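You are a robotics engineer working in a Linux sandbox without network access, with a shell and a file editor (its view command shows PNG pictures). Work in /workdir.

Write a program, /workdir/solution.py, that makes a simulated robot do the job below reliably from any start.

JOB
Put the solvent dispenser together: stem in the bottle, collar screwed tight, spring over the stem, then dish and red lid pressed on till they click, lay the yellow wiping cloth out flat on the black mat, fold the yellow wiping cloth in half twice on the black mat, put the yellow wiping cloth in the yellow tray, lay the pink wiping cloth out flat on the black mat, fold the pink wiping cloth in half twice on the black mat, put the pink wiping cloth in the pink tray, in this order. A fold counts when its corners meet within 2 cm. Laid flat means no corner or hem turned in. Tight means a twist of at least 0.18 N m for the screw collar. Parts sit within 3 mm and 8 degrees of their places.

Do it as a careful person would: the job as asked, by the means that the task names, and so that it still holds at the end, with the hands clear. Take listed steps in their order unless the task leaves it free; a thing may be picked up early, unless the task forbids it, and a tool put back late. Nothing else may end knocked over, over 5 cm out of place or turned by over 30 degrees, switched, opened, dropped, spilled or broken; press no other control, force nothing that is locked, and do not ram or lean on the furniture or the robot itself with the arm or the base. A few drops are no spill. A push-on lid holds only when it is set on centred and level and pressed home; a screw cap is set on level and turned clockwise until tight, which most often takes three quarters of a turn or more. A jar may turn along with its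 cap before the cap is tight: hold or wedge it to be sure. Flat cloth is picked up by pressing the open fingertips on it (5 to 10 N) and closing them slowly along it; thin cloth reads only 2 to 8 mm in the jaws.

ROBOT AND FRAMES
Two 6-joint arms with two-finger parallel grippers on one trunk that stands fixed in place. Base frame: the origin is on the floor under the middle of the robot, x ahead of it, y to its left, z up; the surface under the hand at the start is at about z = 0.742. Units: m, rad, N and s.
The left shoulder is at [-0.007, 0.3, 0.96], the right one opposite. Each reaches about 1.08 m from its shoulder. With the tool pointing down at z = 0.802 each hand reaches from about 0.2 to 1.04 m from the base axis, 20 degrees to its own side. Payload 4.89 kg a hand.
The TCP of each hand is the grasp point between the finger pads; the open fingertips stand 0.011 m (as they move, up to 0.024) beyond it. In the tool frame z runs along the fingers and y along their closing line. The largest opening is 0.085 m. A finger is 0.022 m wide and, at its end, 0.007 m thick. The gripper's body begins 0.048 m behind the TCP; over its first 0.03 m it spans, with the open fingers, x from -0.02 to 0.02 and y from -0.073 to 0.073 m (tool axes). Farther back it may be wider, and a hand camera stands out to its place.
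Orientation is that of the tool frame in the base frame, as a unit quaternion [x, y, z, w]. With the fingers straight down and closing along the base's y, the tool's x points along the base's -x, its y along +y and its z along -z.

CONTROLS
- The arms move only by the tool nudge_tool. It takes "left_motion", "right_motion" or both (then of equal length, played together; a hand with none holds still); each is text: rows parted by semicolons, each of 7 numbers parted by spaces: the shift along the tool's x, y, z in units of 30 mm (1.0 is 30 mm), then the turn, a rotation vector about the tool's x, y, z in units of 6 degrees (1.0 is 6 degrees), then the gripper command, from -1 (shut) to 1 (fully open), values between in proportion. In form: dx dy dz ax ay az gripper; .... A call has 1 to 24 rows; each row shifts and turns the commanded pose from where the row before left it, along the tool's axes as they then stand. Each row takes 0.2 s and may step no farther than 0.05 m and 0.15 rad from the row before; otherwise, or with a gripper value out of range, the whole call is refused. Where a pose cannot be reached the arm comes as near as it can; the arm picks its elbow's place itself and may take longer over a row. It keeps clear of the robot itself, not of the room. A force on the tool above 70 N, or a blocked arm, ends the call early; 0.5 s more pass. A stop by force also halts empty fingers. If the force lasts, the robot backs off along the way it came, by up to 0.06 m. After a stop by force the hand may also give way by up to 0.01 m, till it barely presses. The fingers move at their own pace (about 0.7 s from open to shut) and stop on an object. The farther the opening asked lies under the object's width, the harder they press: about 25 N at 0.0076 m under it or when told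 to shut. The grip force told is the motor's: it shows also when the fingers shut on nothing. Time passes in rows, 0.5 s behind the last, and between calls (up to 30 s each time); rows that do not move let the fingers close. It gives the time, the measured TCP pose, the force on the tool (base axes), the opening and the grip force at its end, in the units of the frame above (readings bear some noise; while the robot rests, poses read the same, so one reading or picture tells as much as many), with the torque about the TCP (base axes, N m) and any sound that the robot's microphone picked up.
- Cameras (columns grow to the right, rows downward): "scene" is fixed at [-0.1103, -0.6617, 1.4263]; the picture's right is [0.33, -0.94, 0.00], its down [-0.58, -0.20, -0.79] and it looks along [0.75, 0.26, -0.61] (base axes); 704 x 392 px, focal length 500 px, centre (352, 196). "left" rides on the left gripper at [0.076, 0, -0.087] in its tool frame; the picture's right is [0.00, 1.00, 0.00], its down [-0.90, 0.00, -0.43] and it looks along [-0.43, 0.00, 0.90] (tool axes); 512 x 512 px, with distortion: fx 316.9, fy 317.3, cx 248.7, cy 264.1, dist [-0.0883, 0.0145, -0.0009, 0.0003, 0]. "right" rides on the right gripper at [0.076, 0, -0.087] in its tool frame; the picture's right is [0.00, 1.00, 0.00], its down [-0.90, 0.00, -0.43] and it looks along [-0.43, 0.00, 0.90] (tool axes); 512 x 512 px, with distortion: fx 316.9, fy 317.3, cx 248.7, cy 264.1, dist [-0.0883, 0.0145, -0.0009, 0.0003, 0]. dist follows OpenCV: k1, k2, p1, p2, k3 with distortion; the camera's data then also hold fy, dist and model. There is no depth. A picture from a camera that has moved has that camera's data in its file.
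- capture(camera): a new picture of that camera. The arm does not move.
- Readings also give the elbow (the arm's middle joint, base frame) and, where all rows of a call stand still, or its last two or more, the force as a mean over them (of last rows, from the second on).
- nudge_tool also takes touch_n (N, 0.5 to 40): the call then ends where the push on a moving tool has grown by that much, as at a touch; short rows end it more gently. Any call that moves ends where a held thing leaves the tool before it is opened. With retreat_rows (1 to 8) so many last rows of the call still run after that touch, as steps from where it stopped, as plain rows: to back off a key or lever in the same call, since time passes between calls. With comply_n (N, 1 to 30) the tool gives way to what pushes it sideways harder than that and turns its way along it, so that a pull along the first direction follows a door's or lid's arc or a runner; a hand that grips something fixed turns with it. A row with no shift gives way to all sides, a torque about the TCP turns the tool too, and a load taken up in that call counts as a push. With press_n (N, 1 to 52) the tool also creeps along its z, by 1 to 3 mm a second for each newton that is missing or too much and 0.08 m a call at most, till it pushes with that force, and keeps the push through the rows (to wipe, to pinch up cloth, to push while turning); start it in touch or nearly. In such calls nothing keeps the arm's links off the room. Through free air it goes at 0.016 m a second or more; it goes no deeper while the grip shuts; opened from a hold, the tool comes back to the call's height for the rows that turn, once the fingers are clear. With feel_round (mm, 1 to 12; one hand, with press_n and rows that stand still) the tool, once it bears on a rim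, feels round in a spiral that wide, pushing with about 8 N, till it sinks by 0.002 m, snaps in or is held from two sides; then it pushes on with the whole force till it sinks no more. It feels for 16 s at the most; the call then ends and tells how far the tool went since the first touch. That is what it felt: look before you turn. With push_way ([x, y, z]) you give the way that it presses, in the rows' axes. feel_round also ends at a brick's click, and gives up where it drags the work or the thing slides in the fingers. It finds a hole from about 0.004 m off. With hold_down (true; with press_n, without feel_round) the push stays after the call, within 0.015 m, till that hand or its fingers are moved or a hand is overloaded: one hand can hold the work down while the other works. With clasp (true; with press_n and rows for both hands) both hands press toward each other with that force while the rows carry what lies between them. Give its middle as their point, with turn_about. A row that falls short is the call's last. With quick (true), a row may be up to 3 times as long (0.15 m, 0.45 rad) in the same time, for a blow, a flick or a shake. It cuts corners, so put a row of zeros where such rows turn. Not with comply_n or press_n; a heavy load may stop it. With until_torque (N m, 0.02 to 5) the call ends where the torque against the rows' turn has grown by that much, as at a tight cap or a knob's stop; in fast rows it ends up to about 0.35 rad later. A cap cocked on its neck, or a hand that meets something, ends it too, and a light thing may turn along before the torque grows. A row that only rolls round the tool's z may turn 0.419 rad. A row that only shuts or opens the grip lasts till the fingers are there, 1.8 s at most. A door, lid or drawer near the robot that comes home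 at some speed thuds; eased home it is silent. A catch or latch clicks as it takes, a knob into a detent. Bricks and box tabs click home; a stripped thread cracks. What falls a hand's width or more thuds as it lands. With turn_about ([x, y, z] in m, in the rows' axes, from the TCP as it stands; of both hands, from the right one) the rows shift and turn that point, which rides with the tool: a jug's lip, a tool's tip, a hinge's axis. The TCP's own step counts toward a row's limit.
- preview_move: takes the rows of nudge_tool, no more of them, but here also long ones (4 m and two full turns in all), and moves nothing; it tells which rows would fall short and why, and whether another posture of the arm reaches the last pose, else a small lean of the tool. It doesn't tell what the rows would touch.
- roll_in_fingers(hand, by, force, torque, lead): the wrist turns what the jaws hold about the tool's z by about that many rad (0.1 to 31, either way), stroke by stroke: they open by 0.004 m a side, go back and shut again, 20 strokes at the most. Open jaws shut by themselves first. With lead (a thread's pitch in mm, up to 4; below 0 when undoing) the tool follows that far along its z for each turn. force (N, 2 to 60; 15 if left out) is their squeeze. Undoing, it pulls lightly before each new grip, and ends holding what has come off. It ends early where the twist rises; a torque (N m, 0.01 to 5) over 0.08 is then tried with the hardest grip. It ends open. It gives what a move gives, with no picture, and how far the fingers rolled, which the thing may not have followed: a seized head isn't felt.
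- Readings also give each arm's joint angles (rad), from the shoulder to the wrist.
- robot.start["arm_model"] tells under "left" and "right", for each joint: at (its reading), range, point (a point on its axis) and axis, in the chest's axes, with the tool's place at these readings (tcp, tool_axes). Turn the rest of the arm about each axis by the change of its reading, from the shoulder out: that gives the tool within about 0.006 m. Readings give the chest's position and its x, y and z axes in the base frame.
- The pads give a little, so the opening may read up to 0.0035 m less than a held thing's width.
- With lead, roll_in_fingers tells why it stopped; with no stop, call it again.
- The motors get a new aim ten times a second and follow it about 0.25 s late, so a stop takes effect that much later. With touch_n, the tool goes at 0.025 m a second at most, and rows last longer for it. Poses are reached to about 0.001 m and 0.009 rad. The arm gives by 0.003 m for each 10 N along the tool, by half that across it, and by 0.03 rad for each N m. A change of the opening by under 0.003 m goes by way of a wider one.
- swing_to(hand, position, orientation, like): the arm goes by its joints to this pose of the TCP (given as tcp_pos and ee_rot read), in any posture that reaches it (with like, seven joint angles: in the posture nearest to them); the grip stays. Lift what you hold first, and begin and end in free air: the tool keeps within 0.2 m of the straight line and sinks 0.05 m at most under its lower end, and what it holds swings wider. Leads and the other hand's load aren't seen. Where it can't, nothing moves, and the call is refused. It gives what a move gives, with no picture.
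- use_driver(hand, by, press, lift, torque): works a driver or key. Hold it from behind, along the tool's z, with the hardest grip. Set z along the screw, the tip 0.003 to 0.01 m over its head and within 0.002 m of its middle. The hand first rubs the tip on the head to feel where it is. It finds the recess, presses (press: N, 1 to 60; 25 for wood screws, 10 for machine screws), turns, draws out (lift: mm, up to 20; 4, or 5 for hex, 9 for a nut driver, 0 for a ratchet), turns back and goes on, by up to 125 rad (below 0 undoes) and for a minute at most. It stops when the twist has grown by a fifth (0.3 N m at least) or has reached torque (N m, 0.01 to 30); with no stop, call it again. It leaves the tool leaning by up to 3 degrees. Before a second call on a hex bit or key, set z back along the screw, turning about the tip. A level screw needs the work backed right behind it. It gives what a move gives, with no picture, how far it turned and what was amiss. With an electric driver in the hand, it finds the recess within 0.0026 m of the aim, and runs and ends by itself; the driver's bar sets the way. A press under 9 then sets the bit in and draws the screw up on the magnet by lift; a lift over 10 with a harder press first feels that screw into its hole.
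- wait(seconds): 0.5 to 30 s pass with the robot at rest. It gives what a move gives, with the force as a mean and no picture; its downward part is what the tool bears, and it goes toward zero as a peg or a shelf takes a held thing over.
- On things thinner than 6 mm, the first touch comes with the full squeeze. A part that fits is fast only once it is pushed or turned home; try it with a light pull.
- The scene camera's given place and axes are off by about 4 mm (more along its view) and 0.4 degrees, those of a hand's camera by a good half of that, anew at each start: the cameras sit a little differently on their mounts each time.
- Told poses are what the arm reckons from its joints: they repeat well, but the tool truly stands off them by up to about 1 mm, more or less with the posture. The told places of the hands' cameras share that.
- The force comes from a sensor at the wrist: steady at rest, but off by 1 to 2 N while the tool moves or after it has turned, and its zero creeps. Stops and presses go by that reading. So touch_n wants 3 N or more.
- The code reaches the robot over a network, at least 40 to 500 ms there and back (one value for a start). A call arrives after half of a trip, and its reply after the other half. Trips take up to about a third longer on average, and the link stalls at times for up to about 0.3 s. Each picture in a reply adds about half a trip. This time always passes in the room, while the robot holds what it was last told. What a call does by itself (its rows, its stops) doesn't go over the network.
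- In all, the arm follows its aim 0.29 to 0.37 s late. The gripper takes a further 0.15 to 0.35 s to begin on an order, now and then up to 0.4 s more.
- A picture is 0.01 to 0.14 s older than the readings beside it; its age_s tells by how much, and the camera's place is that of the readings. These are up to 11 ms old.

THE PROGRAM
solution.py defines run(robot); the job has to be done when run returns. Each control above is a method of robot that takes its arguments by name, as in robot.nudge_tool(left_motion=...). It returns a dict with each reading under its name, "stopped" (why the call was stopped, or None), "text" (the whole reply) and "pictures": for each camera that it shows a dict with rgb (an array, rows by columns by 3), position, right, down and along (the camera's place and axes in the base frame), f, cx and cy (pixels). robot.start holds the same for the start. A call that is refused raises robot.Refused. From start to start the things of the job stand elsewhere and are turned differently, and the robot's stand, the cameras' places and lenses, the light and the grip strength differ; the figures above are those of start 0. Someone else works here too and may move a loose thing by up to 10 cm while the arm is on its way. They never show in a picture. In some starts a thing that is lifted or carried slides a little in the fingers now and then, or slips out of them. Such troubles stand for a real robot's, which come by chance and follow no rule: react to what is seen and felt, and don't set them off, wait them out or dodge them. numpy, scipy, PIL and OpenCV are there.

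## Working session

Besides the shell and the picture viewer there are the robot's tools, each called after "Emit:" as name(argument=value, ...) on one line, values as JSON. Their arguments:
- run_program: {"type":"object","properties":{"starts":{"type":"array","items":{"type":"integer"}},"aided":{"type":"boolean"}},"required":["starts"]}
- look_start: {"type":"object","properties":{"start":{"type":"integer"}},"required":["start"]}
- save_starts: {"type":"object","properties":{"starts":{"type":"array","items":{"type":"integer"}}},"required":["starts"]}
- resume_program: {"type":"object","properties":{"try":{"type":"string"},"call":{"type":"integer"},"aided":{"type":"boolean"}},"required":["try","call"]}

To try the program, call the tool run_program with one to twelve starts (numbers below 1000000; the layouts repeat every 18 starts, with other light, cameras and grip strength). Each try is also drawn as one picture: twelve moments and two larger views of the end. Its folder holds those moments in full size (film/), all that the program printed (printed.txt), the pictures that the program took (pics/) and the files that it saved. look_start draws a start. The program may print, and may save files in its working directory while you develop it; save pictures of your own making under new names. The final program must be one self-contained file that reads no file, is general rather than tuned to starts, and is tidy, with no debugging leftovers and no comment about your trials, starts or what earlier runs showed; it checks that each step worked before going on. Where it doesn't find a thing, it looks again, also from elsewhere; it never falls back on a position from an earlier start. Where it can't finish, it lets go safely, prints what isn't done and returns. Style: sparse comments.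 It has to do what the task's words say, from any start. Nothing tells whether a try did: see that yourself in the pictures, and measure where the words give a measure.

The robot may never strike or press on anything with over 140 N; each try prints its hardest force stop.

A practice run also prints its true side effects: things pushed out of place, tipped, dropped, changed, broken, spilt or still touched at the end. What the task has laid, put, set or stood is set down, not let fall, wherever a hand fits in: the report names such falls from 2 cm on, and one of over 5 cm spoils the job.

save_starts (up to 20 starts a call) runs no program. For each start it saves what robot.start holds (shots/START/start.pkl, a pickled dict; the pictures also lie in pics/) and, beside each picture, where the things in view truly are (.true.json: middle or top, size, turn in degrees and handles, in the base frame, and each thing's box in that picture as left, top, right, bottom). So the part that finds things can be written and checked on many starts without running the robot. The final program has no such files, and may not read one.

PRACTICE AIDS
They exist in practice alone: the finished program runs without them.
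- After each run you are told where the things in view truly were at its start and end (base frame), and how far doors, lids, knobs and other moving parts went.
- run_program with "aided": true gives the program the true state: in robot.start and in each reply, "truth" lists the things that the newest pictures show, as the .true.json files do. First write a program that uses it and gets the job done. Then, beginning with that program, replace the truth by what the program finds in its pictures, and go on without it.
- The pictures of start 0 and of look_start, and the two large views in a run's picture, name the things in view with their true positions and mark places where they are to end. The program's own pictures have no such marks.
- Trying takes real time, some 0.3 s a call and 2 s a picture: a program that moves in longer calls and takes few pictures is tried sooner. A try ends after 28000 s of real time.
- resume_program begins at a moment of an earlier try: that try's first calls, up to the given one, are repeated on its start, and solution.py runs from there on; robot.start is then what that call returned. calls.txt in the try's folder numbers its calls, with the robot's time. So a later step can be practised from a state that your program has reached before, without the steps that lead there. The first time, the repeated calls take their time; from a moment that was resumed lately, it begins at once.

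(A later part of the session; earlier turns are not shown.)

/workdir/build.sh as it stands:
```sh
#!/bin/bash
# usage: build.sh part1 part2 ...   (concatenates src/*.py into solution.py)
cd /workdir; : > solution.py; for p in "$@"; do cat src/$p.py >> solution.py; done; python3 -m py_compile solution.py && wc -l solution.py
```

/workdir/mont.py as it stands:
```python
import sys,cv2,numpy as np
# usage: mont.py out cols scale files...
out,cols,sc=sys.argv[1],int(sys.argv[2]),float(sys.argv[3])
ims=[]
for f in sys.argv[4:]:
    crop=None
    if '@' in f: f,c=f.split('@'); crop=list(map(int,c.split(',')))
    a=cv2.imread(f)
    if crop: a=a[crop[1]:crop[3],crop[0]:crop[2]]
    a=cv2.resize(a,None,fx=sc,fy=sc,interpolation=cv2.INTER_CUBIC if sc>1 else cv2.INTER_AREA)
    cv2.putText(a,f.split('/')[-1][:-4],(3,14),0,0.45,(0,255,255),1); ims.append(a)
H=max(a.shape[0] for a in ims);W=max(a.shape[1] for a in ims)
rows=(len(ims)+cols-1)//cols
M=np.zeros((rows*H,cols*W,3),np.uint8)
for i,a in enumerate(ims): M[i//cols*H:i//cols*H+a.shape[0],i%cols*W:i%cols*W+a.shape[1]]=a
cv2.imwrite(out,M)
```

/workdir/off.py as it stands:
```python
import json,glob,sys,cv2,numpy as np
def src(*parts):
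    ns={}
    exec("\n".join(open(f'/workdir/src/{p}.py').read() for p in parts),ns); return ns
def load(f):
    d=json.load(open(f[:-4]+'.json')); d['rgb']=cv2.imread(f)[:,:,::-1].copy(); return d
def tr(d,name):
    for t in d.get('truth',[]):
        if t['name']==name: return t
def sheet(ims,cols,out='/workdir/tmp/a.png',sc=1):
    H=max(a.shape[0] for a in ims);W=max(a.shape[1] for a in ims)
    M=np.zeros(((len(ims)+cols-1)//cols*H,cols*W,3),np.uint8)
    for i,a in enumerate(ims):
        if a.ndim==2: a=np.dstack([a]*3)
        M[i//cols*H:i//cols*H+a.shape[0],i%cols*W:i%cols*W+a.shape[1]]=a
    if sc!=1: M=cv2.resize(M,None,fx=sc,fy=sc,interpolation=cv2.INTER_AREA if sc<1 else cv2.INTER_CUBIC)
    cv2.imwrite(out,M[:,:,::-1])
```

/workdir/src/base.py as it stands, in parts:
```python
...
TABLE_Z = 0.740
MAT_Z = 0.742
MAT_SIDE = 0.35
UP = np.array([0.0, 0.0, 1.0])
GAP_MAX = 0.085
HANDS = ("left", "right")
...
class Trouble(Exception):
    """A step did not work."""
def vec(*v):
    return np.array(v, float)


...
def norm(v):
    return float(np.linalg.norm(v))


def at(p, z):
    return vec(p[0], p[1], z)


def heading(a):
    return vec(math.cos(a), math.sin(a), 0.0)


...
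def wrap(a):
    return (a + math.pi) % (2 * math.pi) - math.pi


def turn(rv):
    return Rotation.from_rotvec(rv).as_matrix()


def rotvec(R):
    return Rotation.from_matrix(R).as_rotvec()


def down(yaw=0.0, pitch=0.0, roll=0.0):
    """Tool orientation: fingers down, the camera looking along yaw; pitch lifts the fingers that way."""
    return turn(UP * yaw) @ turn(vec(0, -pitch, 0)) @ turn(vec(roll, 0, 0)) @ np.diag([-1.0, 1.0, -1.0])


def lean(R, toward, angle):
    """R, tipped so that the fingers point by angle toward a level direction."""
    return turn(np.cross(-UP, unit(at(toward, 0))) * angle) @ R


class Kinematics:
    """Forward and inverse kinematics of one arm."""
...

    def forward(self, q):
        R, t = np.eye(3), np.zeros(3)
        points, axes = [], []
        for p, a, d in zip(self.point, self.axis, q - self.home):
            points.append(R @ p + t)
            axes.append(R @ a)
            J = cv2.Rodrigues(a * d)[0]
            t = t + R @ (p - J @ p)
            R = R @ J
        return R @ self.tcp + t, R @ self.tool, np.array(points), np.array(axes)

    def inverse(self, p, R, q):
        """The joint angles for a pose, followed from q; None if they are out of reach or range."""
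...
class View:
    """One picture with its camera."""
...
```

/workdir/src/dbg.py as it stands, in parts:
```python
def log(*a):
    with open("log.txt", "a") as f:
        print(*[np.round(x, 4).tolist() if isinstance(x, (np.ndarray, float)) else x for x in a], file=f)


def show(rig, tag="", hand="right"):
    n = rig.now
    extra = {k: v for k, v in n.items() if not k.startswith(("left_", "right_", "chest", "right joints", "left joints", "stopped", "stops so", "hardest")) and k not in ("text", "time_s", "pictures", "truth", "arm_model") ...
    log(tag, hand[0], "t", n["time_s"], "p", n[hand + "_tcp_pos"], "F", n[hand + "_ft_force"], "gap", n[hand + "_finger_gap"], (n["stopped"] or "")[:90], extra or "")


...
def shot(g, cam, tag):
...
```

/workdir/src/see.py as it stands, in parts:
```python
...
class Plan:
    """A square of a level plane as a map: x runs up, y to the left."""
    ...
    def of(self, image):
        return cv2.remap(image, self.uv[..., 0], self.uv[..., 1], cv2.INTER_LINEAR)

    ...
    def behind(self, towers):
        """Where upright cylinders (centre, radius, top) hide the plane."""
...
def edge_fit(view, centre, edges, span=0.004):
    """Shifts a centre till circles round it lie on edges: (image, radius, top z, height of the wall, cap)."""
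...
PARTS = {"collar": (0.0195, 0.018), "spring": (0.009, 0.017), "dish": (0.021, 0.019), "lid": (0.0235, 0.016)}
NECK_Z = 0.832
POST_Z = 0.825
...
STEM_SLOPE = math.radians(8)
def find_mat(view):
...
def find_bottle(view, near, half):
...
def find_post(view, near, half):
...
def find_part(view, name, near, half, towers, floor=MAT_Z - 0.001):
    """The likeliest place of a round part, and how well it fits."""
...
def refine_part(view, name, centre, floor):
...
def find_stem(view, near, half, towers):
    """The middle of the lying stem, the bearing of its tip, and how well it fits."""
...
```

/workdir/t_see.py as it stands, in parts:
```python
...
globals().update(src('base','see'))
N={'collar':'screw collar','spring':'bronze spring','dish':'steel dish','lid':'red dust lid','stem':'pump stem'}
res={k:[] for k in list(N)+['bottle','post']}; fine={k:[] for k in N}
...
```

View /workdir/tmp/a.png

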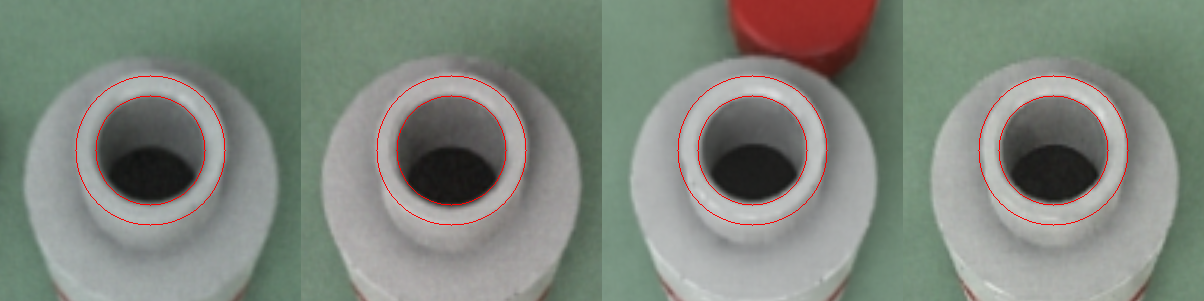

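```bash
cd /workdir
cat > src/rig.py <<'E'


class Rig:
    """Moves the arms along paths given in the base frame and takes the pictures."""

    def __init__(self, robot):
        self.robot = robot
        self.now = robot.start
        chest = np.array(robot.start["chest position"])
        self.kin = {h: Kinematics(robot.start["arm_model"][h], chest) for h in HANDS}
        self.opening = {h: self.gap(h) for h in HANDS}
        self.bias = {h: np.zeros(3) for h in HANDS}
        self.seed = {h: self.joints(h) for h in HANDS}
        for h in HANDS:
            middle = self.kin[h].inverse(vec(0.62, 0.25 if h == "left" else -0.35, 0.95), down(), self.seed[h])
            self.seed[h] = self.seed[h] if middle is None else middle

    def pose(self, hand):
        return np.array(self.now[hand + "_tcp_pos"]), Rotation.from_quat(self.now[hand + "_ee_rot"]).as_matrix()

    def gap(self, hand):
        return self.now[hand + "_finger_gap"]

    def force(self, hand):
        return np.array(self.now[hand + "_ft_force"])

    def joints(self, hand):
        return np.array(self.now[hand + "_joint angles"])[self.kin[hand].keep]

    def call(self, name, **args):
        self.now = getattr(self.robot, name)(**args)
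        return self.now

    def look(self, hand):
        view = View(self.robot.capture(camera=hand)["pictures"][hand])
        view.pos -= self.pose(hand)[1] @ self.bias[hand]
        return view

    def reaches(self, hand, p, R):
        kin = self.kin[hand]
        yaw, pitch, roll = angles(R)
        q = kin.inverse(p, R, self.seed[hand] + vec(0, 0, 0, 0, 0, kin.spin * yaw))
        return q is not None and q[2] > 0.25

    def leaning(self, hand, p, R):
        """The pose, leant outward as far as the arm needs to reach it."""
        for angle in np.radians(np.arange(0, 60, 3)):
            leant = lean(R, p - self.kin[hand].point[0], angle)
            if self.reaches(hand, p, leant):
                return p, leant
        return p, R

    def rows(self, hand, poses):
        p, R = self.pose(hand)
        out = []
        for p1, R1, opening in poses:
            grip = np.clip(2 * opening / GAP_MAX - 1, -1, 1)
            row = np.r_[R.T @ (p1 - p) / 0.03, rotvec(R.T @ R1) / math.radians(6), grip]
            out.append(" ".join("%.4f" % v for v in row))
            p, R = p1, R1
        return out

    def play(self, paths, step=0.045, swing=0.135, **options):
        """paths: for each hand, equally many waypoints (position, orientation[, opening]), played together."""
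        poses = {h: [] for h in paths}
        last = {h: (self.pose(h)[0], angles(self.pose(h)[1])) for h in paths}
        for marks in zip(*paths.values()):
            goals = {h: (m[0], angles(m[1])) for h, m in zip(paths, marks)}
            count = 1
            for h, (p, e) in goals.items():
                d = np.abs(e - last[h][1])
                count = max(count, math.ceil(norm(p - last[h][0]) / step), math.ceil(math.hypot(d[0] + d[2], d[1]) / swing))
            for h, m in zip(paths, marks):
                (p0, e0), (p1, e1) = last[h], goals[h]
                if len(m) > 2:
                    self.opening[h] = m[2]
                poses[h] += [(p0 + t * (p1 - p0), down(*(e0 + t * (e1 - e0))), self.opening[h])
                             for t in np.arange(1, count + 1) / count]
            last = goals
        total = len(next(iter(poses.values())))
        size = math.ceil(total / math.ceil(total / 24))
        rows = {h: self.rows(h, poses[h]) for h in paths}
        for i in range(0, total, size):
            self.call("nudge_tool", **{h + "_motion": ";".join(rows[h][i:i + size]) for h in paths}, **options)
            if self.now["stopped"]:
                break
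        return self.now["stopped"]

    def move(self, hand, *marks, **options):
        return self.play({hand: marks}, **options)

    def grip(self, hand, opening):
        self.opening[hand] = opening
        self.call("nudge_tool", **{hand + "_motion": "0 0 0 0 0 0 %.4f" % np.clip(2 * opening / GAP_MAX - 1, -1, 1)})
        return self.gap(hand)

    def press(self, hand, force, rows=3, **options):
        p, R = self.pose(hand)
        return self.move(hand, *[(p, R)] * rows, press_n=force, push_way=[float(v) for v in R.T @ -UP], **options)
E
python3 - <<'E'
s=open('/workdir/src/base.py').read()
s=s.replace('''def lean(R''','''def angles(R):
    """The yaw, pitch and roll from which down() makes R."""
    M = R @ np.diag([-1.0, 1.0, -1.0])
    return vec(math.atan2(M[1, 0], M[0, 0]), math.asin(np.clip(M[2, 0], -1, 1)), math.atan2(M[2, 1], M[2, 2]))


def tip_length(opening):
    """How far the fingertips stand beyond the TCP."""
    return float(np.interp(opening, (0, 0.02, 0.04, 0.06, 0.085), (0.0237, 0.0237, 0.022, 0.0185, 0.0105)))


def lean(R''')
s=s.replace('''
    def forward(self, q):''','''        self.spin = -np.sign(self.axis[-1] @ self.tool[:, 2])

    def forward(self, q):''')
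open('/workdir/src/base.py','w').write(s)
E
cat > src/disp.py <<'E'


HOVER_Z = 0.915
SHAFT_Z = 0.863
STEM_GRIP = -0.046
STEM_PITCH = math.radians(60)


def hand_points(opening):
    """Points on the fingers, the gripper's body and the camera, in the tool frame."""
    tip = tip_length(opening)
    out = []
    for back in np.arange(0, 0.075, 0.008):
        outer = np.interp(back, (0.015, 0.06), (opening / 2 + 0.008, 0.05 + 0.27 * opening))
        out += [(x, side * y, tip - back) for x in (-0.013, 0, 0.013) for side in (-1, 1) for y in (opening / 2, outer)]
    out += [(x, y, -0.048) for x in (-0.02, 0.02) for y in np.linspace(-0.065, 0.065, 9)]
    for a in np.arange(12) * math.pi / 6:
        out += [(0.042 * math.cos(a), 0.042 * math.sin(a), -0.075)]
        out += [(0.076 + r * math.cos(a), r * math.sin(a), -0.075) for r in (0.012, 0.028)]
    return np.array(out)


def clearance(points, cylinders):
    """The least distance from the points to upright cylinders (centre, radius, top)."""
    c = np.array([(p[0], p[1], r, top) for p, r, top in cylinders])
    side = np.linalg.norm(points[:, None, :2] - c[:, :2], axis=-1) - c[:, 2]
    above = points[:, None, 2] - c[:, 3]
    return float(np.where((side > 0) & (above > 0), np.hypot(side, above), np.maximum(side, above)).min())


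class Dispenser:
    """Puts the dispenser together with the right hand."""

    def __init__(self, rig, mat):
        self.rig, self.mat = rig, mat
        self.neck = self.post = None
        self.top = NECK_Z
        self.loose = ["stem", "collar", "spring", "dish", "lid"]
        self.places = {}
        self.tip_way = 0.0
        self.soft = []

    def go(self, *marks, **options):
        return self.rig.move("right", *marks, **options)

    def travel(self, p, R, opening=None):
        """Rises clear of the bottle and goes to a pose above the table."""
        now, held = self.rig.pose("right")
        marks = [self.rig.leaning("right", at(now, HOVER_Z), held)] if now[2] < HOVER_Z - 0.01 else []
        return self.go(*marks, self.rig.leaning("right", p, R) + (() if opening is None else (opening,)))

    def floor(self, p):
        return MAT_Z if np.abs(p - self.mat)[:2].max() < MAT_SIDE / 2 + 0.01 else TABLE_Z

    def towers(self, margin=0.0):
        out = []
        if self.neck is not None:
            out += [(self.neck, 0.028 + margin, 0.815), (self.neck, (0.015 if self.top == NECK_Z else 0.022) + margin, self.top)]
        if self.post is not None:
            out.append((self.post, 0.015 + margin, POST_Z))
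        return out

    def obstacles(self, but):
        out = self.towers() + [(p, 0.004, 0.775) for p in self.soft]
        for name, p in self.places.items():
            if name == "stem" and but != name:
                out += [(p + heading(self.tip_way) * s, 0.008, 0.765) for s in np.linspace(-0.055, 0.055, 8)]
            elif name != but:
                out.append((p, PARTS[name][0], TABLE_Z + PARTS[name][1]))
        return out

    def spot(self, view, name, near, half):
        """Notes where the picture shows the part, if it does."""
        if name == "stem":
            p, way, score = find_stem(view, near, half, self.towers(0.003))
            if score > 0.42:
                self.places[name], self.tip_way = p, way
            return score > 0.42
        p, score = find_part(view, name, near, half, self.towers(0.003))
        if score > 0.52:
            self.places[name] = p
        return score > 0.52

    def survey(self, wanted):
        """Looks over the table from one place after another till the wanted things are found."""
        middle = self.mat + vec(0.2, 0.05, 0)
        for dx, dy, z, yaw in ((0.19, 0.0, 1.06, 0), (0.25, 0.16, 1.02, 0), (0.29, -0.08, 1.0, 0), (0.0, 0.05, 1.06, 0),
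                               (0.3, 0.05, 1.0, 1.5), (0.3, 0.1, 1.0, -1.5), (0.05, -0.12, 1.0, 0), (0.05, 0.25, 1.0, 0)):
            self.travel(at(self.mat + vec(dx, dy, 0), z), down(yaw), GAP_MAX)
            view = self.rig.look("right")
            if self.neck is None:
                p, score = find_bottle(view, middle, 0.25)
                self.neck = at(p, NECK_Z) if score > 0.55 else None
            if self.post is None:
                p, score = find_post(view, middle, 0.25)
                self.post = p if score > 0.8 else None
            for name in self.loose:
                if name not in self.places:
                    self.spot(view, name, middle, 0.33)
            if self.neck is not None and self.post is not None and all(name in self.places for name in wanted):
                return
        if self.neck is None or any(name not in self.places for name in wanted):
            raise Trouble("not all parts of the dispenser were found")

    def measure_neck(self):
        """Sees the neck from opposite sides, which also tells how the camera sits on its mount."""
        for _ in range(3):
            seen, turned = [], []
            for yaw in (-1.5, 1.5):
                self.travel(at(self.neck, 0.92), down(yaw), GAP_MAX)
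                view = self.rig.look("right")
                p, score = find_bottle(view, self.neck, 0.12)
                p, fit = edge_fit(view, at(p, NECK_Z), [(-view.shades.light, 0.011, NECK_Z, 0, 0.3)], 0.005)
                if score > 0.45 and fit > 0.7:
                    seen.append(p[:2])
                    turned.append(np.hstack([np.eye(2), self.rig.pose("right")[1][:2, :2]]))
                    self.neck = p
            if len(seen) == 2 and norm(seen[0] - seen[1]) < 0.016:
                x = np.linalg.solve(np.vstack(turned), np.concatenate(seen))
                self.neck = at(x, NECK_Z)
                self.rig.bias["right"][:2] += x[2:]
                return
            self.neck = None
            self.survey(())
        raise Trouble("the bottle's neck was not found")

    def grasps(self, name):
        """Ways to take a part: (cost, TCP, orientation, opening, width)."""
        p = self.places[name]
        floor = self.floor(p)
        if name != "stem":
            width = 2 * PARTS[name][0]
            for yaw in np.radians(np.arange(-165, 166, 15)):
                for pitch in np.radians((0, 6, -6, 12, -12, 18, -18)):
                    R = down(yaw, pitch)
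                    tip = at(p, floor + (0.005 if name == "dish" else 0.003) + 0.011 * abs(math.sin(pitch)))
                    tip += at(R[:, 2], 0) * 0.007
                    yield 0.1 * abs(yaw) + 3 * abs(pitch), tip - R[:, 2] * tip_length(width), R, width + 0.016, width
            return
        axis = heading(self.tip_way) * math.cos(STEM_SLOPE) - UP * math.sin(STEM_SLOPE)
        middle = at(p, floor + 0.011)
        R = down(wrap(self.tip_way + math.pi), STEM_PITCH + STEM_SLOPE - math.pi / 2)
        yield 0.0, middle + axis * STEM_GRIP - R[:, 2] * (tip_length(0.012) - 0.007), R, 0.036, 0.012
        for yaw in (wrap(self.tip_way), wrap(self.tip_way + math.pi)):
            for pitch in np.radians((0, 10, -10, 20, -20)):
                for roll in np.radians((0, 8, -8, 16, -16)):
                    R = down(yaw, pitch, roll)
                    for along, width in ((-0.044, 0.012), (-0.012, 0.021)):
                        cost = 0.6 + 0.1 * abs(yaw) + abs(pitch) + 2 * abs(roll) + 0.2 * (width > 0.02)
                        yield cost, middle + axis * along - R[:, 2] * (tip_length(width) - 0.006), R, width + 0.02, width

    def choose(self, name):
        obstacles = self.obstacles(name)
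        ranked = []
        for cost, p, R, opening, width in self.grasps(name):
            room = clearance(p + hand_points(opening) @ R.T, obstacles)
            if abs(angles(R)[0]) < 2.95:
                ranked.append((cost + 150 * max(0.0, 0.01 - room) + 400 * max(0.0, 0.002 - room), p, R, opening, width))
        for grasp in sorted(ranked, key=lambda g: g[0]):
            if all(self.rig.reaches("right", grasp[1] + UP * dz, grasp[2]) for dz in (0, 0.03)):
                return grasp[1:]
        raise Trouble("the %s lies out of reach" % name)

    def examine(self, name):
        """Looks at the part from above its noted place; true if it still lies there."""
        before = self.places.pop(name)
        view = self.rig.look("right")
        if not self.spot(view, name, before, 0.03) and not self.spot(view, name, before, 0.13):
            return False
        if name != "stem":
            self.places[name], fit = refine_part(view, name, self.places[name], self.floor(self.places[name]))
            if fit < 0.35:
                del self.places[name]
                return False
        plan = Plan(view, self.places[name], 0.1, 0.76, 0.008)
        cloth = (plan.of(view.shades.pink) > 0.7) & plan.seen & ~plan.behind(self.towers(0.004))
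        self.soft = list(plan.P[cloth])
        return norm((self.places[name] - before)[:2]) < 0.025

    def pick(self, name):
        """Takes the part; returns the pose in which it was gripped."""
        rig = self.rig
        for _ in range(8):
            if name not in self.places:
                self.survey([name])
            p, R, opening, width = self.choose(name)
            self.travel(at(self.places[name], HOVER_Z - 0.02), down(angles(R)[0]), GAP_MAX)
            if not self.examine(name):
                continue
            p, R, opening, width = self.choose(name)
            self.go(rig.leaning("right", at(p, HOVER_Z - 0.02), R) + (opening,), (p + UP * 0.03, R))
            if not self.go((p, R), step=0.01, touch_n=8) and abs(rig.grip("right", 0) - width + 0.001) < 0.003:
                show(rig, "picked " + name)
                return rig.pose("right")
            show(rig, "missed " + name)
            rig.grip("right", opening)
            self.go((p + UP * 0.03, R))
        raise Trouble("the %s could not be picked up" % name)

    def lift(self, p, R, z=HOVER_Z):
        return self.go((p + UP * 0.03, R), self.rig.leaning("right", at(p, z), R))

    def relay_stem(self, p, R):
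        """Lays the stem on a free part of the mat, its tip toward the robot's side."""
        centre = self.places.pop("stem")
        others = self.obstacles("stem")
        spots = [self.mat + vec(dx, dy, 0) for dx in (-0.08, -0.02) for dy in (0, -0.07, 0.07)]
        spot = max(spots, key=lambda s: min(0.1, clearance(s[None], others)))
        yaw = angles(R)[0]
        spins = [wrap(way - self.tip_way) for way in np.radians(np.arange(100, 261, 10))]
        spin = min(spins, key=lambda a: abs(yaw + a) + 0.3 * abs(a))
        Z = turn(UP * spin)
        goal = at(spot + Z @ (p - centre), p[2] + MAT_Z - self.floor(centre))
        self.lift(p, R)
        self.go((at(goal, HOVER_Z), Z @ R), (goal + UP * 0.012, Z @ R))
        self.go((goal - UP * 0.001, Z @ R), step=0.005, touch_n=4)
        show(self.rig, "relay")
        self.rig.grip("right", 0.04)
        self.places["stem"], self.tip_way = spot, wrap(self.tip_way + spin)

    def put_stem(self):
        rig = self.rig
        for _ in range(4):
            p, R = self.pick("stem")
            if abs(angles(R)[1] + math.pi / 2 - STEM_PITCH - STEM_SLOPE) < 0.015:
                break
            self.relay_stem(p, R)
        upright = down(0.0, STEM_PITCH)
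        seat = self.neck + UP * (-0.026 - STEM_GRIP) - upright[:, 2] * (tip_length(0.012) - 0.007)
        self.lift(p, R, 0.97)
        shot(rig, "right", "heldstem")
        self.go((seat + UP * 0.11, upright))
        shot(rig, "right", "stemover")
        self.go((seat + UP * 0.04, upright), step=0.02)
        shot(rig, "right", "stemhalf")
        self.go((seat - UP * 0.002, upright), step=0.006, touch_n=8)
        show(rig, "stem in"); log("seat", seat)
        shot(rig, "right", "stemin")
        rig.grip("right", 0.045)
        self.go((seat + UP * 0.02 - upright[:, 2] * 0.03, upright), (seat + UP * 0.08 - upright[:, 2] * 0.04, upright))
        self.top = SHAFT_Z
        del self.places["stem"]
        self.loose.remove("stem")
        self.travel(at(self.neck, 0.92), down(0), GAP_MAX)
        shot(rig, "right", "stemdone")

    def bring(self, name, foot):
        """Takes a round part and holds it with its foot at that height over the neck; returns TCP height less foot."""
        p, R = self.pick(name)
        centre = self.places.pop(name)
        shot(self.rig, "right", "held" + name)
        Z = turn(UP * -angles(R)[0])
        offset = Z @ (p - at(centre, self.floor(centre)))
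        offset[1] = 0
        self.lift(p, R)
        self.go((at(self.neck + offset, HOVER_Z), Z @ R))
        shot(self.rig, "right", "over" + name)
        self.go((at(self.neck, foot) + offset, Z @ R), step=0.02)
        self.loose.remove(name)
        return offset[2]

    def leave(self, name):
        p, R = self.rig.pose("right")
        self.rig.grip("right", 0.07)
        self.travel(at(self.neck, 0.93), down(0), GAP_MAX)
        v, r = shot(self.rig, "right", name + "done")
        log([(t["name"], t.get("centre"), t.get("yaw"), t.get("tilt")) for t in r["truth"] if t["name"] in ("dispenser bottle", "pump stem") or name in t["name"]])

    def assemble(self):
        rig = self.rig
        self.survey(self.loose)
        self.measure_neck()
        log(self.neck, rig.bias["right"], self.post, self.places)
        self.put_stem()
        def sink(z, n=6):
            p, R = rig.pose("right")
            self.go((at(p, z + h), R), step=0.005, touch_n=n); tell("sink")
        def tell(tag):
            show(rig, tag); log("   foot %.4f" % (rig.pose("right")[0][2] - h), "|", rig.now["text"].split("\n")[0][:300])
        h = self.bring("collar", 0.853)
        sink(0.81)
        rig.press("right", 10, feel_round=4); tell("feel")
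        rig.call("roll_in_fingers", hand="right", by=9, force=25, torque=0.3, lead=3); tell("roll"); log(rig.now["text"])
        rig.opening["right"] = rig.gap("right")
        self.leave("collar")
        h = self.bring("spring", 0.868)
        sink(0.83, 4)
        self.leave("spring")
        h = self.bring("dish", 0.868)
        sink(0.84, 5)
        rig.press("right", 25, feel_round=4); tell("feel")
        self.leave("dish")
        h = self.bring("lid", 0.885)
        sink(0.84, 5)
        rig.press("right", 30, feel_round=4); tell("feel")
        self.leave("lid")


def find_the_mat(rig):
    for x, y, z in ((0.52, -0.41, 1.17), (0.6, -0.3, 1.2), (0.6, -0.5, 1.2)):
        rig.play({"left": [(vec(0.36, 0.25, 1.05), down())], "right": [(vec(x, y, z), down(0, -0.2), GAP_MAX)]})
        mat = find_mat(rig.look("right"))
        if mat is not None:
            return mat
    raise Trouble("the black mat was not found")
E
cat > src/x5.py <<'E'

def run(robot):
    rig = Rig(robot)
    Dispenser(rig, find_the_mat(rig)).assemble()
E
./build.sh base see rig dbg disp x5; python3 - <<'E'
import sys,pickle; sys.path.insert(0,'/workdir')
from off import *
globals().update(src('base','see','rig'))
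class R: start=pickle.load(open('/workdir/shots/0/start.pkl','rb'))
g=Rig(R); print(g.seed, g.kin['right'].spin, g.kin['right'].range)
print([g.reaches('right',vec(.8,-.4,.8),down(a)) for a in (-3.1,-2.9,-2,0,2,2.9,3.1)], angles(down(1,.5,.2)))
print(g.kin['right'].inverse(vec(.62,-.35,.95),down(1),g.seed['right']))
E
```

```text
815 solution.py
{'left': array([0.06401273, 0.28534266, 1.75178598, 2.03703302, 1.5707944 ,
       0.06398286]), 'right': array([-0.11574037,  0.23843211,  1.81304627,  2.05154627,  1.57071416,
       -0.11579539])} -1.0 [[-2.96706  2.96706]
 [-1.65806  1.95477]
 [ 0.03491  2.86234]
 [-1.15192  4.76475]
 [-2.96706  2.96706]
 [-3.05433  3.05433]]
[np.True_, np.True_, np.True_, np.True_, np.True_, False, False] [1.  0.5 0.2]
[-0.11543372  0.23912514  1.81241772  2.05157319  1.57084973 -1.11517021]
```

Emit:
run_program(starts=[1,4,15,8], aided=true)

```text
start 1: the program ran to its end; ended at 250 s after 94 calls; force stops 0; side effects: none; picture: runs/009_start1/film.png
truly, at the start (base frame, m): pump stem middle [0.771, -0.471, 0.751], turned 133.0 degrees; bronze spring middle [0.828, -0.275, 0.748], turned 158.0 degrees; screw collar middle [0.781, -0.147, 0.749], turned -117.0 degrees; steel dish middle [0.634, -0.402, 0.751], turned 28.0 degrees; red dust lid middle [0.896, -0.061, 0.748], turned 48.0 degrees; yellow wiping cloth middle [0.468, -0.056, 0.757], its own corners [[0.391, 0.037, 0.741], [0.408, -0.067, 0.741], [0.425, -0.113, 0.749], [0.597, -0.003, 0.741]], 33% lying open; black mat top [0.55, -0.335, 0.742], turned -90.0 degrees; yellow tray top [0.48, -0.623, 0.744], turned -98.0 degrees; pink wiping cloth middle [0.737, -0.014, 0.761], its own corners [[0.722, -0.013, 0.741], [0.788, -0.104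, 0.754], [0.719, -0.009, 0.775], [0.736, 0.104, 0.741]], 28% lying open; pink tray top [0.699, -0.633, 0.744], turned -89.0 degrees; brass thumb nut middle [0.557, 0.167, 0.748], turned -90.0 degrees; brass thumb nut middle [0.495, 0.167, 0.748], turned -90.0 degrees; mist hood middle [0.557, 0.228, 0.765], turned -90.0 degrees; blue battery cell middle [0.7, 0.164, 0.753], turned -90.0 degrees; mist hood middle [0.495, 0.228, 0.765], turned -90.0 degrees; red link plug middle [0.62, 0.23, 0.752], turned -90.0 degrees
truly, at the end (base frame, m): pump stem middle [0.803, -0.329, 0.807], turned 71.0 degrees; bronze spring middle [0.744, -0.373, 0.748], turned 80.0 degrees; screw collar middle [0.802, -0.329, 0.834], turned 132.0 degrees; steel dish middle [0.69, -0.288, 0.751], turned -25.0 degrees; red dust lid middle [0.792, -0.334, 0.849], turned 63.0 degrees; yellow wiping cloth middle [0.468, -0.056, 0.757], its own corners [[0.391, 0.037, 0.741], [0.408, -0.067, 0.741], [0.425, -0.113, 0.749], [0.597, -0.003, 0.741]], 33% lying open; black mat top [0.55, -0.335, 0.742], turned -90.0 degrees; yellow tray top [0.48, -0.623, 0.744], turned -98.0 degrees; pink wiping cloth middle [0.737, -0.014, 0.761], its own corners [[0.722, -0.013, 0.741], [0.788, -0.104, 0.754], [0.719, -0.009, 0.775], [0.736, 0.104, 0.741]], 28% lying open; pink tray top [0.699, -0.633, 0.744], turned -89.0 degrees; dispenser bottle middle [0.802, -0.329, 0.786], turned -72.0 degrees; mist hood middle [0.495, 0.228, 0.765], turned -90.0 degrees; mist hood middle [0.495, 0.29, 0.765], turned -90.0 degrees; brass thumb nut middle [0.495, 0.167, 0.748], turned -90.0 degrees; mist hood middle [0.557, 0.228, 0.765], turned -90.0 degrees; mist hood middle [0.557, 0.29, 0.765], turned -90.0 degrees

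start 4: the program ran to its end; ended at 246 s after 94 calls; force stops 0; side effects: none; picture: runs/009_start4/film.png
truly, at the start (base frame, m): pump stem middle [0.768, -0.37, 0.754], turned -179.0 degrees; bronze spring middle [0.719, -0.361, 0.75], turned 130.0 degrees; screw collar middle [0.637, -0.442, 0.751], turned -100.0 degrees; steel dish middle [0.887, -0.528, 0.749], turned 13.0 degrees; red dust lid middle [0.823, -0.197, 0.748], turned 14.0 degrees; yellow wiping cloth middle [0.468, -0.192, 0.756], its own corners [[0.394, -0.116, 0.741], [0.417, -0.226, 0.741], [0.43, -0.264, 0.757], [0.573, -0.108, 0.741]], 33% lying open; black mat top [0.55, -0.485, 0.742], turned -90.0 degrees; yellow tray top [0.485, -0.78, 0.744], turned -88.0 degrees; pink wiping cloth middle [0.743, -0.138, 0.76], its own corners [[0.732, -0.13, 0.741], [0.76, -0.225, 0.777], [0.708, -0.154, 0.793], [0.781, -0.042, 0.741]], 27% lying open; pink tray top [0.742, -0.774, 0.744], turned -82.0 degrees; mist hood middle [0.495, 0.078, 0.765], turned -90.0 degrees; brass thumb nut middle [0.495, 0.017, 0.748], turned -90.0 degrees; mist hood middle [0.557, 0.078, 0.765], turned -90.0 degrees; brass thumb nut middle [0.557, 0.017, 0.748], turned -90.0 degrees; yellow tray middle [0.485, -0.78, 0.755], turned -88.0 degrees; mist hood middle [0.495, 0.14, 0.765], turned -90.0 degrees
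truly, at the end (base frame, m): pump stem middle [0.815, -0.484, 0.807], turned 109.0 degrees; bronze spring middle [0.686, -0.517, 0.751], turned 41.0 degrees; screw collar middle [0.815, -0.484, 0.834], turned 98.0 degrees; steel dish middle [0.733, -0.487, 0.751], turned 2.0 degrees; red dust lid middle [0.697, -0.466, 0.759], turned 180.0 degrees; yellow wiping cloth middle [0.468, -0.192, 0.756], its own corners [[0.394, -0.116, 0.741], [0.417, -0.226, 0.741], [0.43, -0.264, 0.757], [0.573, -0.108, 0.741]], 33% lying open; black mat top [0.55, -0.485, 0.742], turned -90.0 degrees; yellow tray top [0.485, -0.78, 0.744], turned -88.0 degrees; pink wiping cloth middle [0.743, -0.138, 0.76], its own corners [[0.732, -0.13, 0.741], [0.761, -0.223, 0.776], [0.708, -0.154, 0.793], [0.781, -0.042, 0.741]], 27% lying open; dispenser bottle middle [0.815, -0.484, 0.786], turned -72.0 degrees; mist hood middle [0.495, 0.14, 0.765], turned -90.0 degrees; pink tray middle [0.742, -0.774, 0.755], turned -82.0 degrees; mist hood middle [0.495, 0.078, 0.765], turned -90.0 degrees; mist hood middle [0.557, 0.14, 0.765], turned -90.0 degrees; mist hood middle [0.557, 0.078, 0.765], turned -90.0 degrees; brass thumb nut middle [0.495, 0.017, 0.748], turned -90.0 degrees

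start 15: the program crashed; ended at 245 s after 118 calls; force stops 0; side effects: none; picture: runs/009_start15/film.png
truly, at the start (base frame, m): pump stem middle [0.95, -0.528, 0.751], turned 20.0 degrees; bronze spring middle [0.947, -0.264, 0.748], turned 61.0 degrees; screw collar middle [0.701, -0.339, 0.751], turned -132.0 degrees; steel dish middle [0.968, -0.389, 0.749], turned 108.0 degrees; red dust lid middle [0.938, -0.144, 0.748], turned 168.0 degrees; yellow wiping cloth middle [0.583, -0.073, 0.759], its own corners [[0.542, 0.02, 0.743], [0.521, -0.089, 0.741], [0.52, -0.124, 0.744], [0.708, -0.033, 0.741]], 31% lying open; black mat top [0.65, -0.385, 0.742], turned -90.0 degrees; yellow tray top [0.585, -0.675, 0.744], turned -90.0 degrees; pink wiping cloth middle [0.84, -0.13, 0.76], its own corners [[0.828, -0.137, 0.741], [0.888, -0.223, 0.754], [0.812, -0.147, 0.797], [0.873, -0.043, 0.741]], 26% lying open; pink tray top [0.8, -0.675, 0.744], turned -90.0 degrees; mist hood middle [0.595, 0.178, 0.765], turned -90.0 degrees; brass thumb nut middle [0.595, 0.117, 0.748], turned -90.0 degrees; mist hood middle [0.657, 0.178, 0.765], turned -90.0 degrees; brass thumb nut middle [0.657, 0.117, 0.748], turned -90.0 degrees; mist hood middle [0.595, 0.24, 0.765], turned -90.0 degrees; mist hood middle [0.657, 0.24, 0.765], turned -90.0 degrees
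truly, at the end (base frame, m): pump stem middle [0.881, -0.384, 0.807], turned 163.0 degrees; bronze spring middle [0.928, -0.413, 0.748], turned 35.0 degrees; screw collar middle [0.881, -0.384, 0.833], turned 72.0 degrees; steel dish middle [0.968, -0.389, 0.749], turned 108.0 degrees; red dust lid middle [0.938, -0.144, 0.748], turned 168.0 degrees; yellow wiping cloth middle [0.583, -0.073, 0.759], its own corners [[0.542, 0.02, 0.743], [0.521, -0.089, 0.741], [0.52, -0.124, 0.744], [0.708, -0.033, 0.741]], 31% lying open; black mat top [0.65, -0.385, 0.742], turned -90.0 degrees; yellow tray top [0.585, -0.675, 0.744], turned -90.0 degrees; pink wiping cloth middle [0.84, -0.13, 0.76], its own corners [[0.828, -0.137, 0.741], [0.888, -0.223, 0.754], [0.812, -0.147, 0.797], [0.873, -0.043, 0.741]], 26% lying open; dispenser bottle middle [0.881, -0.384, 0.786], turned -46.0 degrees; pink tray middle [0.8, -0.675, 0.755], turned -90.0 degrees; mist hood middle [0.595, 0.24, 0.765], turned -90.0 degrees; mist hood middle [0.595, 0.178, 0.765], turned -90.0 degrees; brass thumb nut middle [0.595, 0.117, 0.748], turned -90.0 degrees; mist hood middle [0.657, 0.24, 0.765], turned -90.0 degrees; mist hood middle [0.657, 0.178, 0.765], turned -90.0 degrees
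Traceback (most recent call last):
  File "solution.py", line 815, in run
    Dispenser(rig, find_the_mat(rig)).assemble()
    ~~~~~~~~~~~~~~~~~~~~~~~~~~~~~~~~~~~~~~~~~~^^
  File "solution.py", line 795, in assemble
    h = self.bring("dish", 0.868)
  File "solution.py", line 755, in bring
    p, R = self.pick(name)
           ~~~~~~~~~^^^^^^
  File "solution.py", line 704, in pick
    raise Trouble("the %s could not be picked up" % name)
<run_path>.Trouble: the dish could not be picked up

start 8: the program ran to its end; ended at 212 s after 85 calls; force stops 0; side effects: none; picture: runs/009_start8/film.png
truly, at the start (base frame, m): pump stem middle [0.902, -0.174, 0.751], turned -162.0 degrees; bronze spring middle [0.681, -0.325, 0.75], turned -69.0 degrees; screw collar middle [0.7, -0.475, 0.751], turned 87.0 degrees; steel dish middle [0.664, -0.397, 0.751], turned 22.0 degrees; red dust lid middle [0.99, -0.41, 0.748], turned 31.0 degrees; yellow wiping cloth middle [0.563, -0.063, 0.756], its own corners [[0.515, 0.022, 0.746], [0.502, -0.079, 0.741], [0.51, -0.123, 0.749], [0.693, -0.013, 0.741]], 34% lying open; black mat top [0.6, -0.335, 0.742], turned -90.0 degrees; yellow tray top [0.53, -0.643, 0.744], turned -90.0 degrees; pink wiping cloth middle [0.793, -0.013, 0.762], its own corners [[0.778, -0.011, 0.741], [0.822, -0.096, 0.767], [0.77, -0.019, 0.795], [0.824, 0.082, 0.741]], 24% lying open; pink tray top [0.776, -0.631, 0.744], turned -94.0 degrees; brass thumb nut middle [0.545, 0.167, 0.748], turned -90.0 degrees; brass thumb nut middle [0.607, 0.167, 0.748], turned -90.0 degrees; mist hood middle [0.545, 0.228, 0.765], turned -90.0 degrees; mist hood middle [0.607, 0.228, 0.765], turned -90.0 degrees; red link plug middle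 [0.67, 0.23, 0.752], turned -90.0 degrees; blue battery cell middle [0.75, 0.164, 0.753], turned -90.0 degrees
truly, at the end (base frame, m): pump stem middle [0.841, -0.336, 0.807], turned -102.0 degrees; bronze spring middle [0.841, -0.335, 0.85], turned -100.0 degrees; screw collar middle [0.842, -0.337, 0.832], turned -65.0 degrees; steel dish middle [0.841, -0.336, 0.868], turned 25.0 degrees; red dust lid middle [0.841, -0.335, 0.875], turned 32.0 degrees; yellow wiping cloth middle [0.563, -0.063, 0.756], its own corners [[0.515, 0.022, 0.746], [0.502, -0.079, 0.741], [0.51, -0.123, 0.749], [0.693, -0.013, 0.741]], 34% lying open; black mat top [0.6, -0.335, 0.742], turned -90.0 degrees; yellow tray top [0.53, -0.643, 0.744], turned -90.0 degrees; pink wiping cloth middle [0.793, -0.013, 0.762], its own corners [[0.778, -0.011, 0.741], [0.822, -0.096, 0.767], [0.77, -0.019, 0.795], [0.824, 0.082, 0.741]], 24% lying open; pink tray top [0.776, -0.631, 0.744], turned -94.0 degrees; dispenser bottle middle [0.842, -0.337, 0.786], turned 76.0 degrees; mist hood middle [0.545, 0.228, 0.765], turned -90.0 degrees; mist hood middle [0.545, 0.29, 0.765], turned -90.0 degrees; pink tray middle [0.776, -0.631, 0.755], turned -94.0 degrees; brass thumb nut middle [0.545, 0.167, 0.748], turned -90.0 degrees; mist hood middle [0.607, 0.228, 0.765], turned -90.0 degrees
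```

```bash
cd /workdir && for n in 8 1; do cut -c1-330 runs/009_start$n/log.txt | grep -v -E "^(left|right|chest|time)" | head -48; done; python3 mont.py tmp/a.png 6 0.62 runs/009_start8/s*.png
```

```text
[0.8402, -0.3338, 0.832] [-0.0035, 0.0007, 0.0] [0.8452, -0.2324, 0.825] {'stem': array([ 0.90750006, -0.17039997,  0.752     ]), 'collar': array([ 0.70520006, -0.47439997,  0.7581    ]), 'spring': array([ 0.68520006, -0.32339997,  0.75035   ]), 'dish': array([ 0.66820006, -0.39639997,  0.75905   ]), 'lid': array([ 0.99620006, -
picked stem r t 26.4 p [0.8865, -0.1226, 0.7726] F [-0.1, 0.0, -0.1] gap 0.0121  
stem in r t 39.1 p [0.8261, -0.3339, 0.8637] F [0.5, -0.2, 1.0] gap 0.0121 stopped in row 7 (right hand): the force on the tool changed by as much as was asked; the  
seat [0.8258, -0.3338, 0.8604]
picked collar r t 55.1 p [0.7013, -0.4741, 0.7663] F [0.1, -0.3, 0.0] gap 0.0389  
sink r t 63.0 p [0.8414, -0.3344, 0.8711] F [0.4, -0.1, -1.2] gap 0.0389 stopped in row 4 (right hand): the force on the tool changed by as much as was asked; the  
   foot 0.8468 | time_s: 63.0
feel r t 82.0 p [0.8411, -0.3376, 0.8481] F [-1.5, 1.6, 7.3] gap 0.0389  {'the right tool went since the first touch': [0.0003, -0.0029, -0.0017]}
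   foot 0.8238 | time_s: 82.0
roll r t 115.7 p [0.8419, -0.337, 0.8459] F [1.5, -2.1, 1.5] gap 0.058  {'fingers rolled': 9.006, 'strokes': 4}
   foot 0.8216 | time_s: 115.7
fingers rolled: 9.006
strokes: 4
[('pump stem', [0.841, -0.337, 0.807], -104.0, 0), ('screw collar', [0.841, -0.337, 0.832], -66.0, 0), ('dispenser bottle', [0.841, -0.337, 0.786], 74.0, 0)]
picked spring r t 132.3 p [0.6821, -0.3243, 0.7685] F [-0.6, 0.0, -0.1] gap 0.018  
sink r t 139.8 p [0.8402, -0.334, 0.8894] F [0.1, 0.6, 0.8] gap 0.018 stopped in row 3 (right hand): the force on the tool changed by as much as was asked; the  
   foot 0.8629 | time_s: 139.8
[('pump stem', [0.841, -0.337, 0.807], -104.0, 0), ('bronze spring', [0.841, -0.336, 0.85], -101.0, 0), ('dispenser bottle', [0.841, -0.337, 0.786], 74.0, 0)]
picked dish r t 153.2 p [0.6642, -0.3971, 0.7685] F [0.7, 0.1, 0.0] gap 0.0416  
sink r t 160.9 p [0.8403, -0.3346, 0.8899] F [0.2, -0.4, -0.4] gap 0.0416 stopped in row 3 (right hand): the force on the tool changed by as much as was asked; the  
   foot 0.8634 | time_s: 160.9
feel r t 167.2 p [0.8425, -0.3359, 0.8632] F [-1.6, 0.7, 5.1] gap 0.0425 stopped in row 3 (right hand): it sank and bears again, or is held from two sides; the com {'the right tool went since the first touch': [0.0014, -0.0008, -0.0251]}
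   foot 0.8367 | time_s: 167.2
[('pump stem', [0.841, -0.336, 0.807], -103.0, 0), ('steel dish', [0.841, -0.336, 0.868], 22.0, 0), ('dispenser bottle', [0.842, -0.337, 0.786], 74.0, 0)]
picked lid r t 180.6 p [0.9892, -0.4093, 0.7646] F [0.2, 0.5, -0.4] gap 0.0468  
sink r t 188.2 p [0.8395, -0.3342, 0.8992] F [0.2, -0.1, -0.7] gap 0.0468 stopped in row 5 (right hand): the force on the tool changed by as much as was asked; the  
   foot 0.8746 | time_s: 188.2
feel r t 206.4 p [0.8403, -0.3343, 0.8894] F [-0.8, -1.7, 8.8] gap 0.0468  {'the right tool went since the first touch': [0.0004, 0.0005, -0.0001]}
   foot 0.8648 | time_s: 206.4
[('pump stem', [0.841, -0.336, 0.807], -102.0, 0), ('red dust lid', [0.841, -0.335, 0.875], 32.0, 0), ('dispenser bottle', [0.842, -0.337, 0.786], 76.0, 0)]
[0.7903, -0.3334, 0.832] [0.0014, 0.0005, 0.0] [0.7899, -0.233, 0.825] {'stem': array([ 0.7689, -0.47  ,  0.752 ]), 'collar': array([ 0.7799, -0.147 ,  0.7581]), 'spring': array([ 0.8279 , -0.274  ,  0.75035]), 'dish': array([ 0.6339 , -0.401  ,  0.75905]), 'lid': array([ 0.8959, -0.06  ,  0.7498])}
picked stem r t 28.3 p [0.8042, -0.4388, 0.775] F [0.6, -0.9, -0.1] gap 0.012  
relay r t 35.4 p [0.5123, -0.3343, 0.777] F [0.7, 0.3, 0.6] gap 0.012 stopped in row 3 (right hand): the force on the tool changed by as much as was asked; the  
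picked stem r t 47.6 p [0.52, -0.3229, 0.7755] F [0.0, -0.5, 0.0] gap 0.0116  
stem in r t 60.0 p [0.7752, -0.3335, 0.8639] F [0.2, -0.4, 1.9] gap 0.0116 stopped in row 7 (right hand): the force on the tool changed by as much as was asked; the  
seat [0.7758, -0.3334, 0.8604]
picked collar r t 77.9 p [0.7815, -0.1462, 0.7654] F [0.2, -0.2, -0.4] gap 0.038  
sink r t 87.6 p [0.791, -0.3337, 0.8511] F [0.0, 1.0, 2.2] gap 0.038 stopped in row 8 (right hand): the force on the tool changed by as much as was asked; the  
   foot 0.8257 | time_s: 87.6
feel r t 105.3 p [0.7912, -0.3327, 0.8509] F [-2.3, -2.6, 7.4] gap 0.0376  {'the right tool went since the first touch': [0.0001, 0.0006, -0.0002]}
   foot 0.8255 | time_s: 105.3
roll r t 138.8 p [0.7971, -0.3325, 0.8494] F [-1.9, 9.8, 5.0] gap 0.0568  {'fingers rolled': 9.006, 'strokes': 4}
   foot 0.8240 | time_s: 138.8
fingers rolled: 9.006
strokes: 4
[('pump stem', [0.801, -0.329, 0.807], 72.0, 0), ('screw collar', [0.801, -0.329, 0.834], 131.0, 0), ('dispenser bottle', [0.801, -0.329, 0.786], -73.0, 0)]
picked spring r t 157.0 p [0.8291, -0.2748, 0.7668] F [0.4, 0.0, 0.8] gap 0.0181  
sink r t 167.3 p [0.7913, -0.3329, 0.8903] F [-0.4, -0.1, 0.3] gap 0.0181 stopped in row 3 (right hand): the force on the tool changed by as much as was asked; the  
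   foot 0.8635 | time_s: 167.3
[('pump stem', [0.801, -0.329, 0.807], 72.0, 0), ('bronze spring', [0.744, -0.371, 0.748], 81.0, 180), ('dispenser bottle', [0.801, -0.329, 0.786], -73.0, 0)]
picked dish r t 181.7 p [0.6356, -0.401, 0.7693] F [-0.8, -0.2, 2.9] gap 0.0412  
sink r t 189.8 p [0.7895, -0.3342, 0.891] F [-1.7, 0.2, 1.1] gap 0.0412 stopped in row 3 (right hand): the force on the tool changed by as much as was asked; the  
   foot 0.8637 | time_s: 189.8
feel r t 199.9 p [0.7807, -0.3365, 0.87] F [-0.9, 0.2, 1.3] gap 0.0412 stopped in row 3 (right hand): it sank and bears again, or is held from two sides; the com {'the right tool went since the first touch': [-0.009, -0.0024, -0.021]}
   foot 0.8427 | time_s: 199.9
[('pump stem', [0.803, -0.329, 0.807], 71.0, 0), ('steel dish', [0.69, -0.288, 0.751], -25.0, 180), ('dispenser bottle', [0.802, -0.329, 0.786], -72.0, 0)]
picked lid r t 214.6 p [0.8956, -0.06, 0.7647] F [0.5, -0.1, 0.2] gap 0.0467  
sink r t 226.6 p [0.7898, -0.3341, 0.8759] F [-0.1, 0.7, 1.1] gap 0.0467 stopped in row 10 (right hand): the force on the tool changed by as much as was asked; the 
   foot 0.8512 | time_s: 226.6
feel r t 244.3 p [0.7894, -0.3342, 0.8756] F [2.0, -0.2, 7.1] gap 0.0467  {'the right tool went since the first touch': [-0.0007, -0.0002, -0.0001]}
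   foot 0.8509 | time_s: 244.3
[('pump stem', [0.803, -0.329, 0.807], 71.0, 0), ('red dust lid', [0.792, -0.334, 0.849], 63.0, 51), ('dispenser bottle', [0.802, -0.329, 0.786], -72.0, 0)]
```

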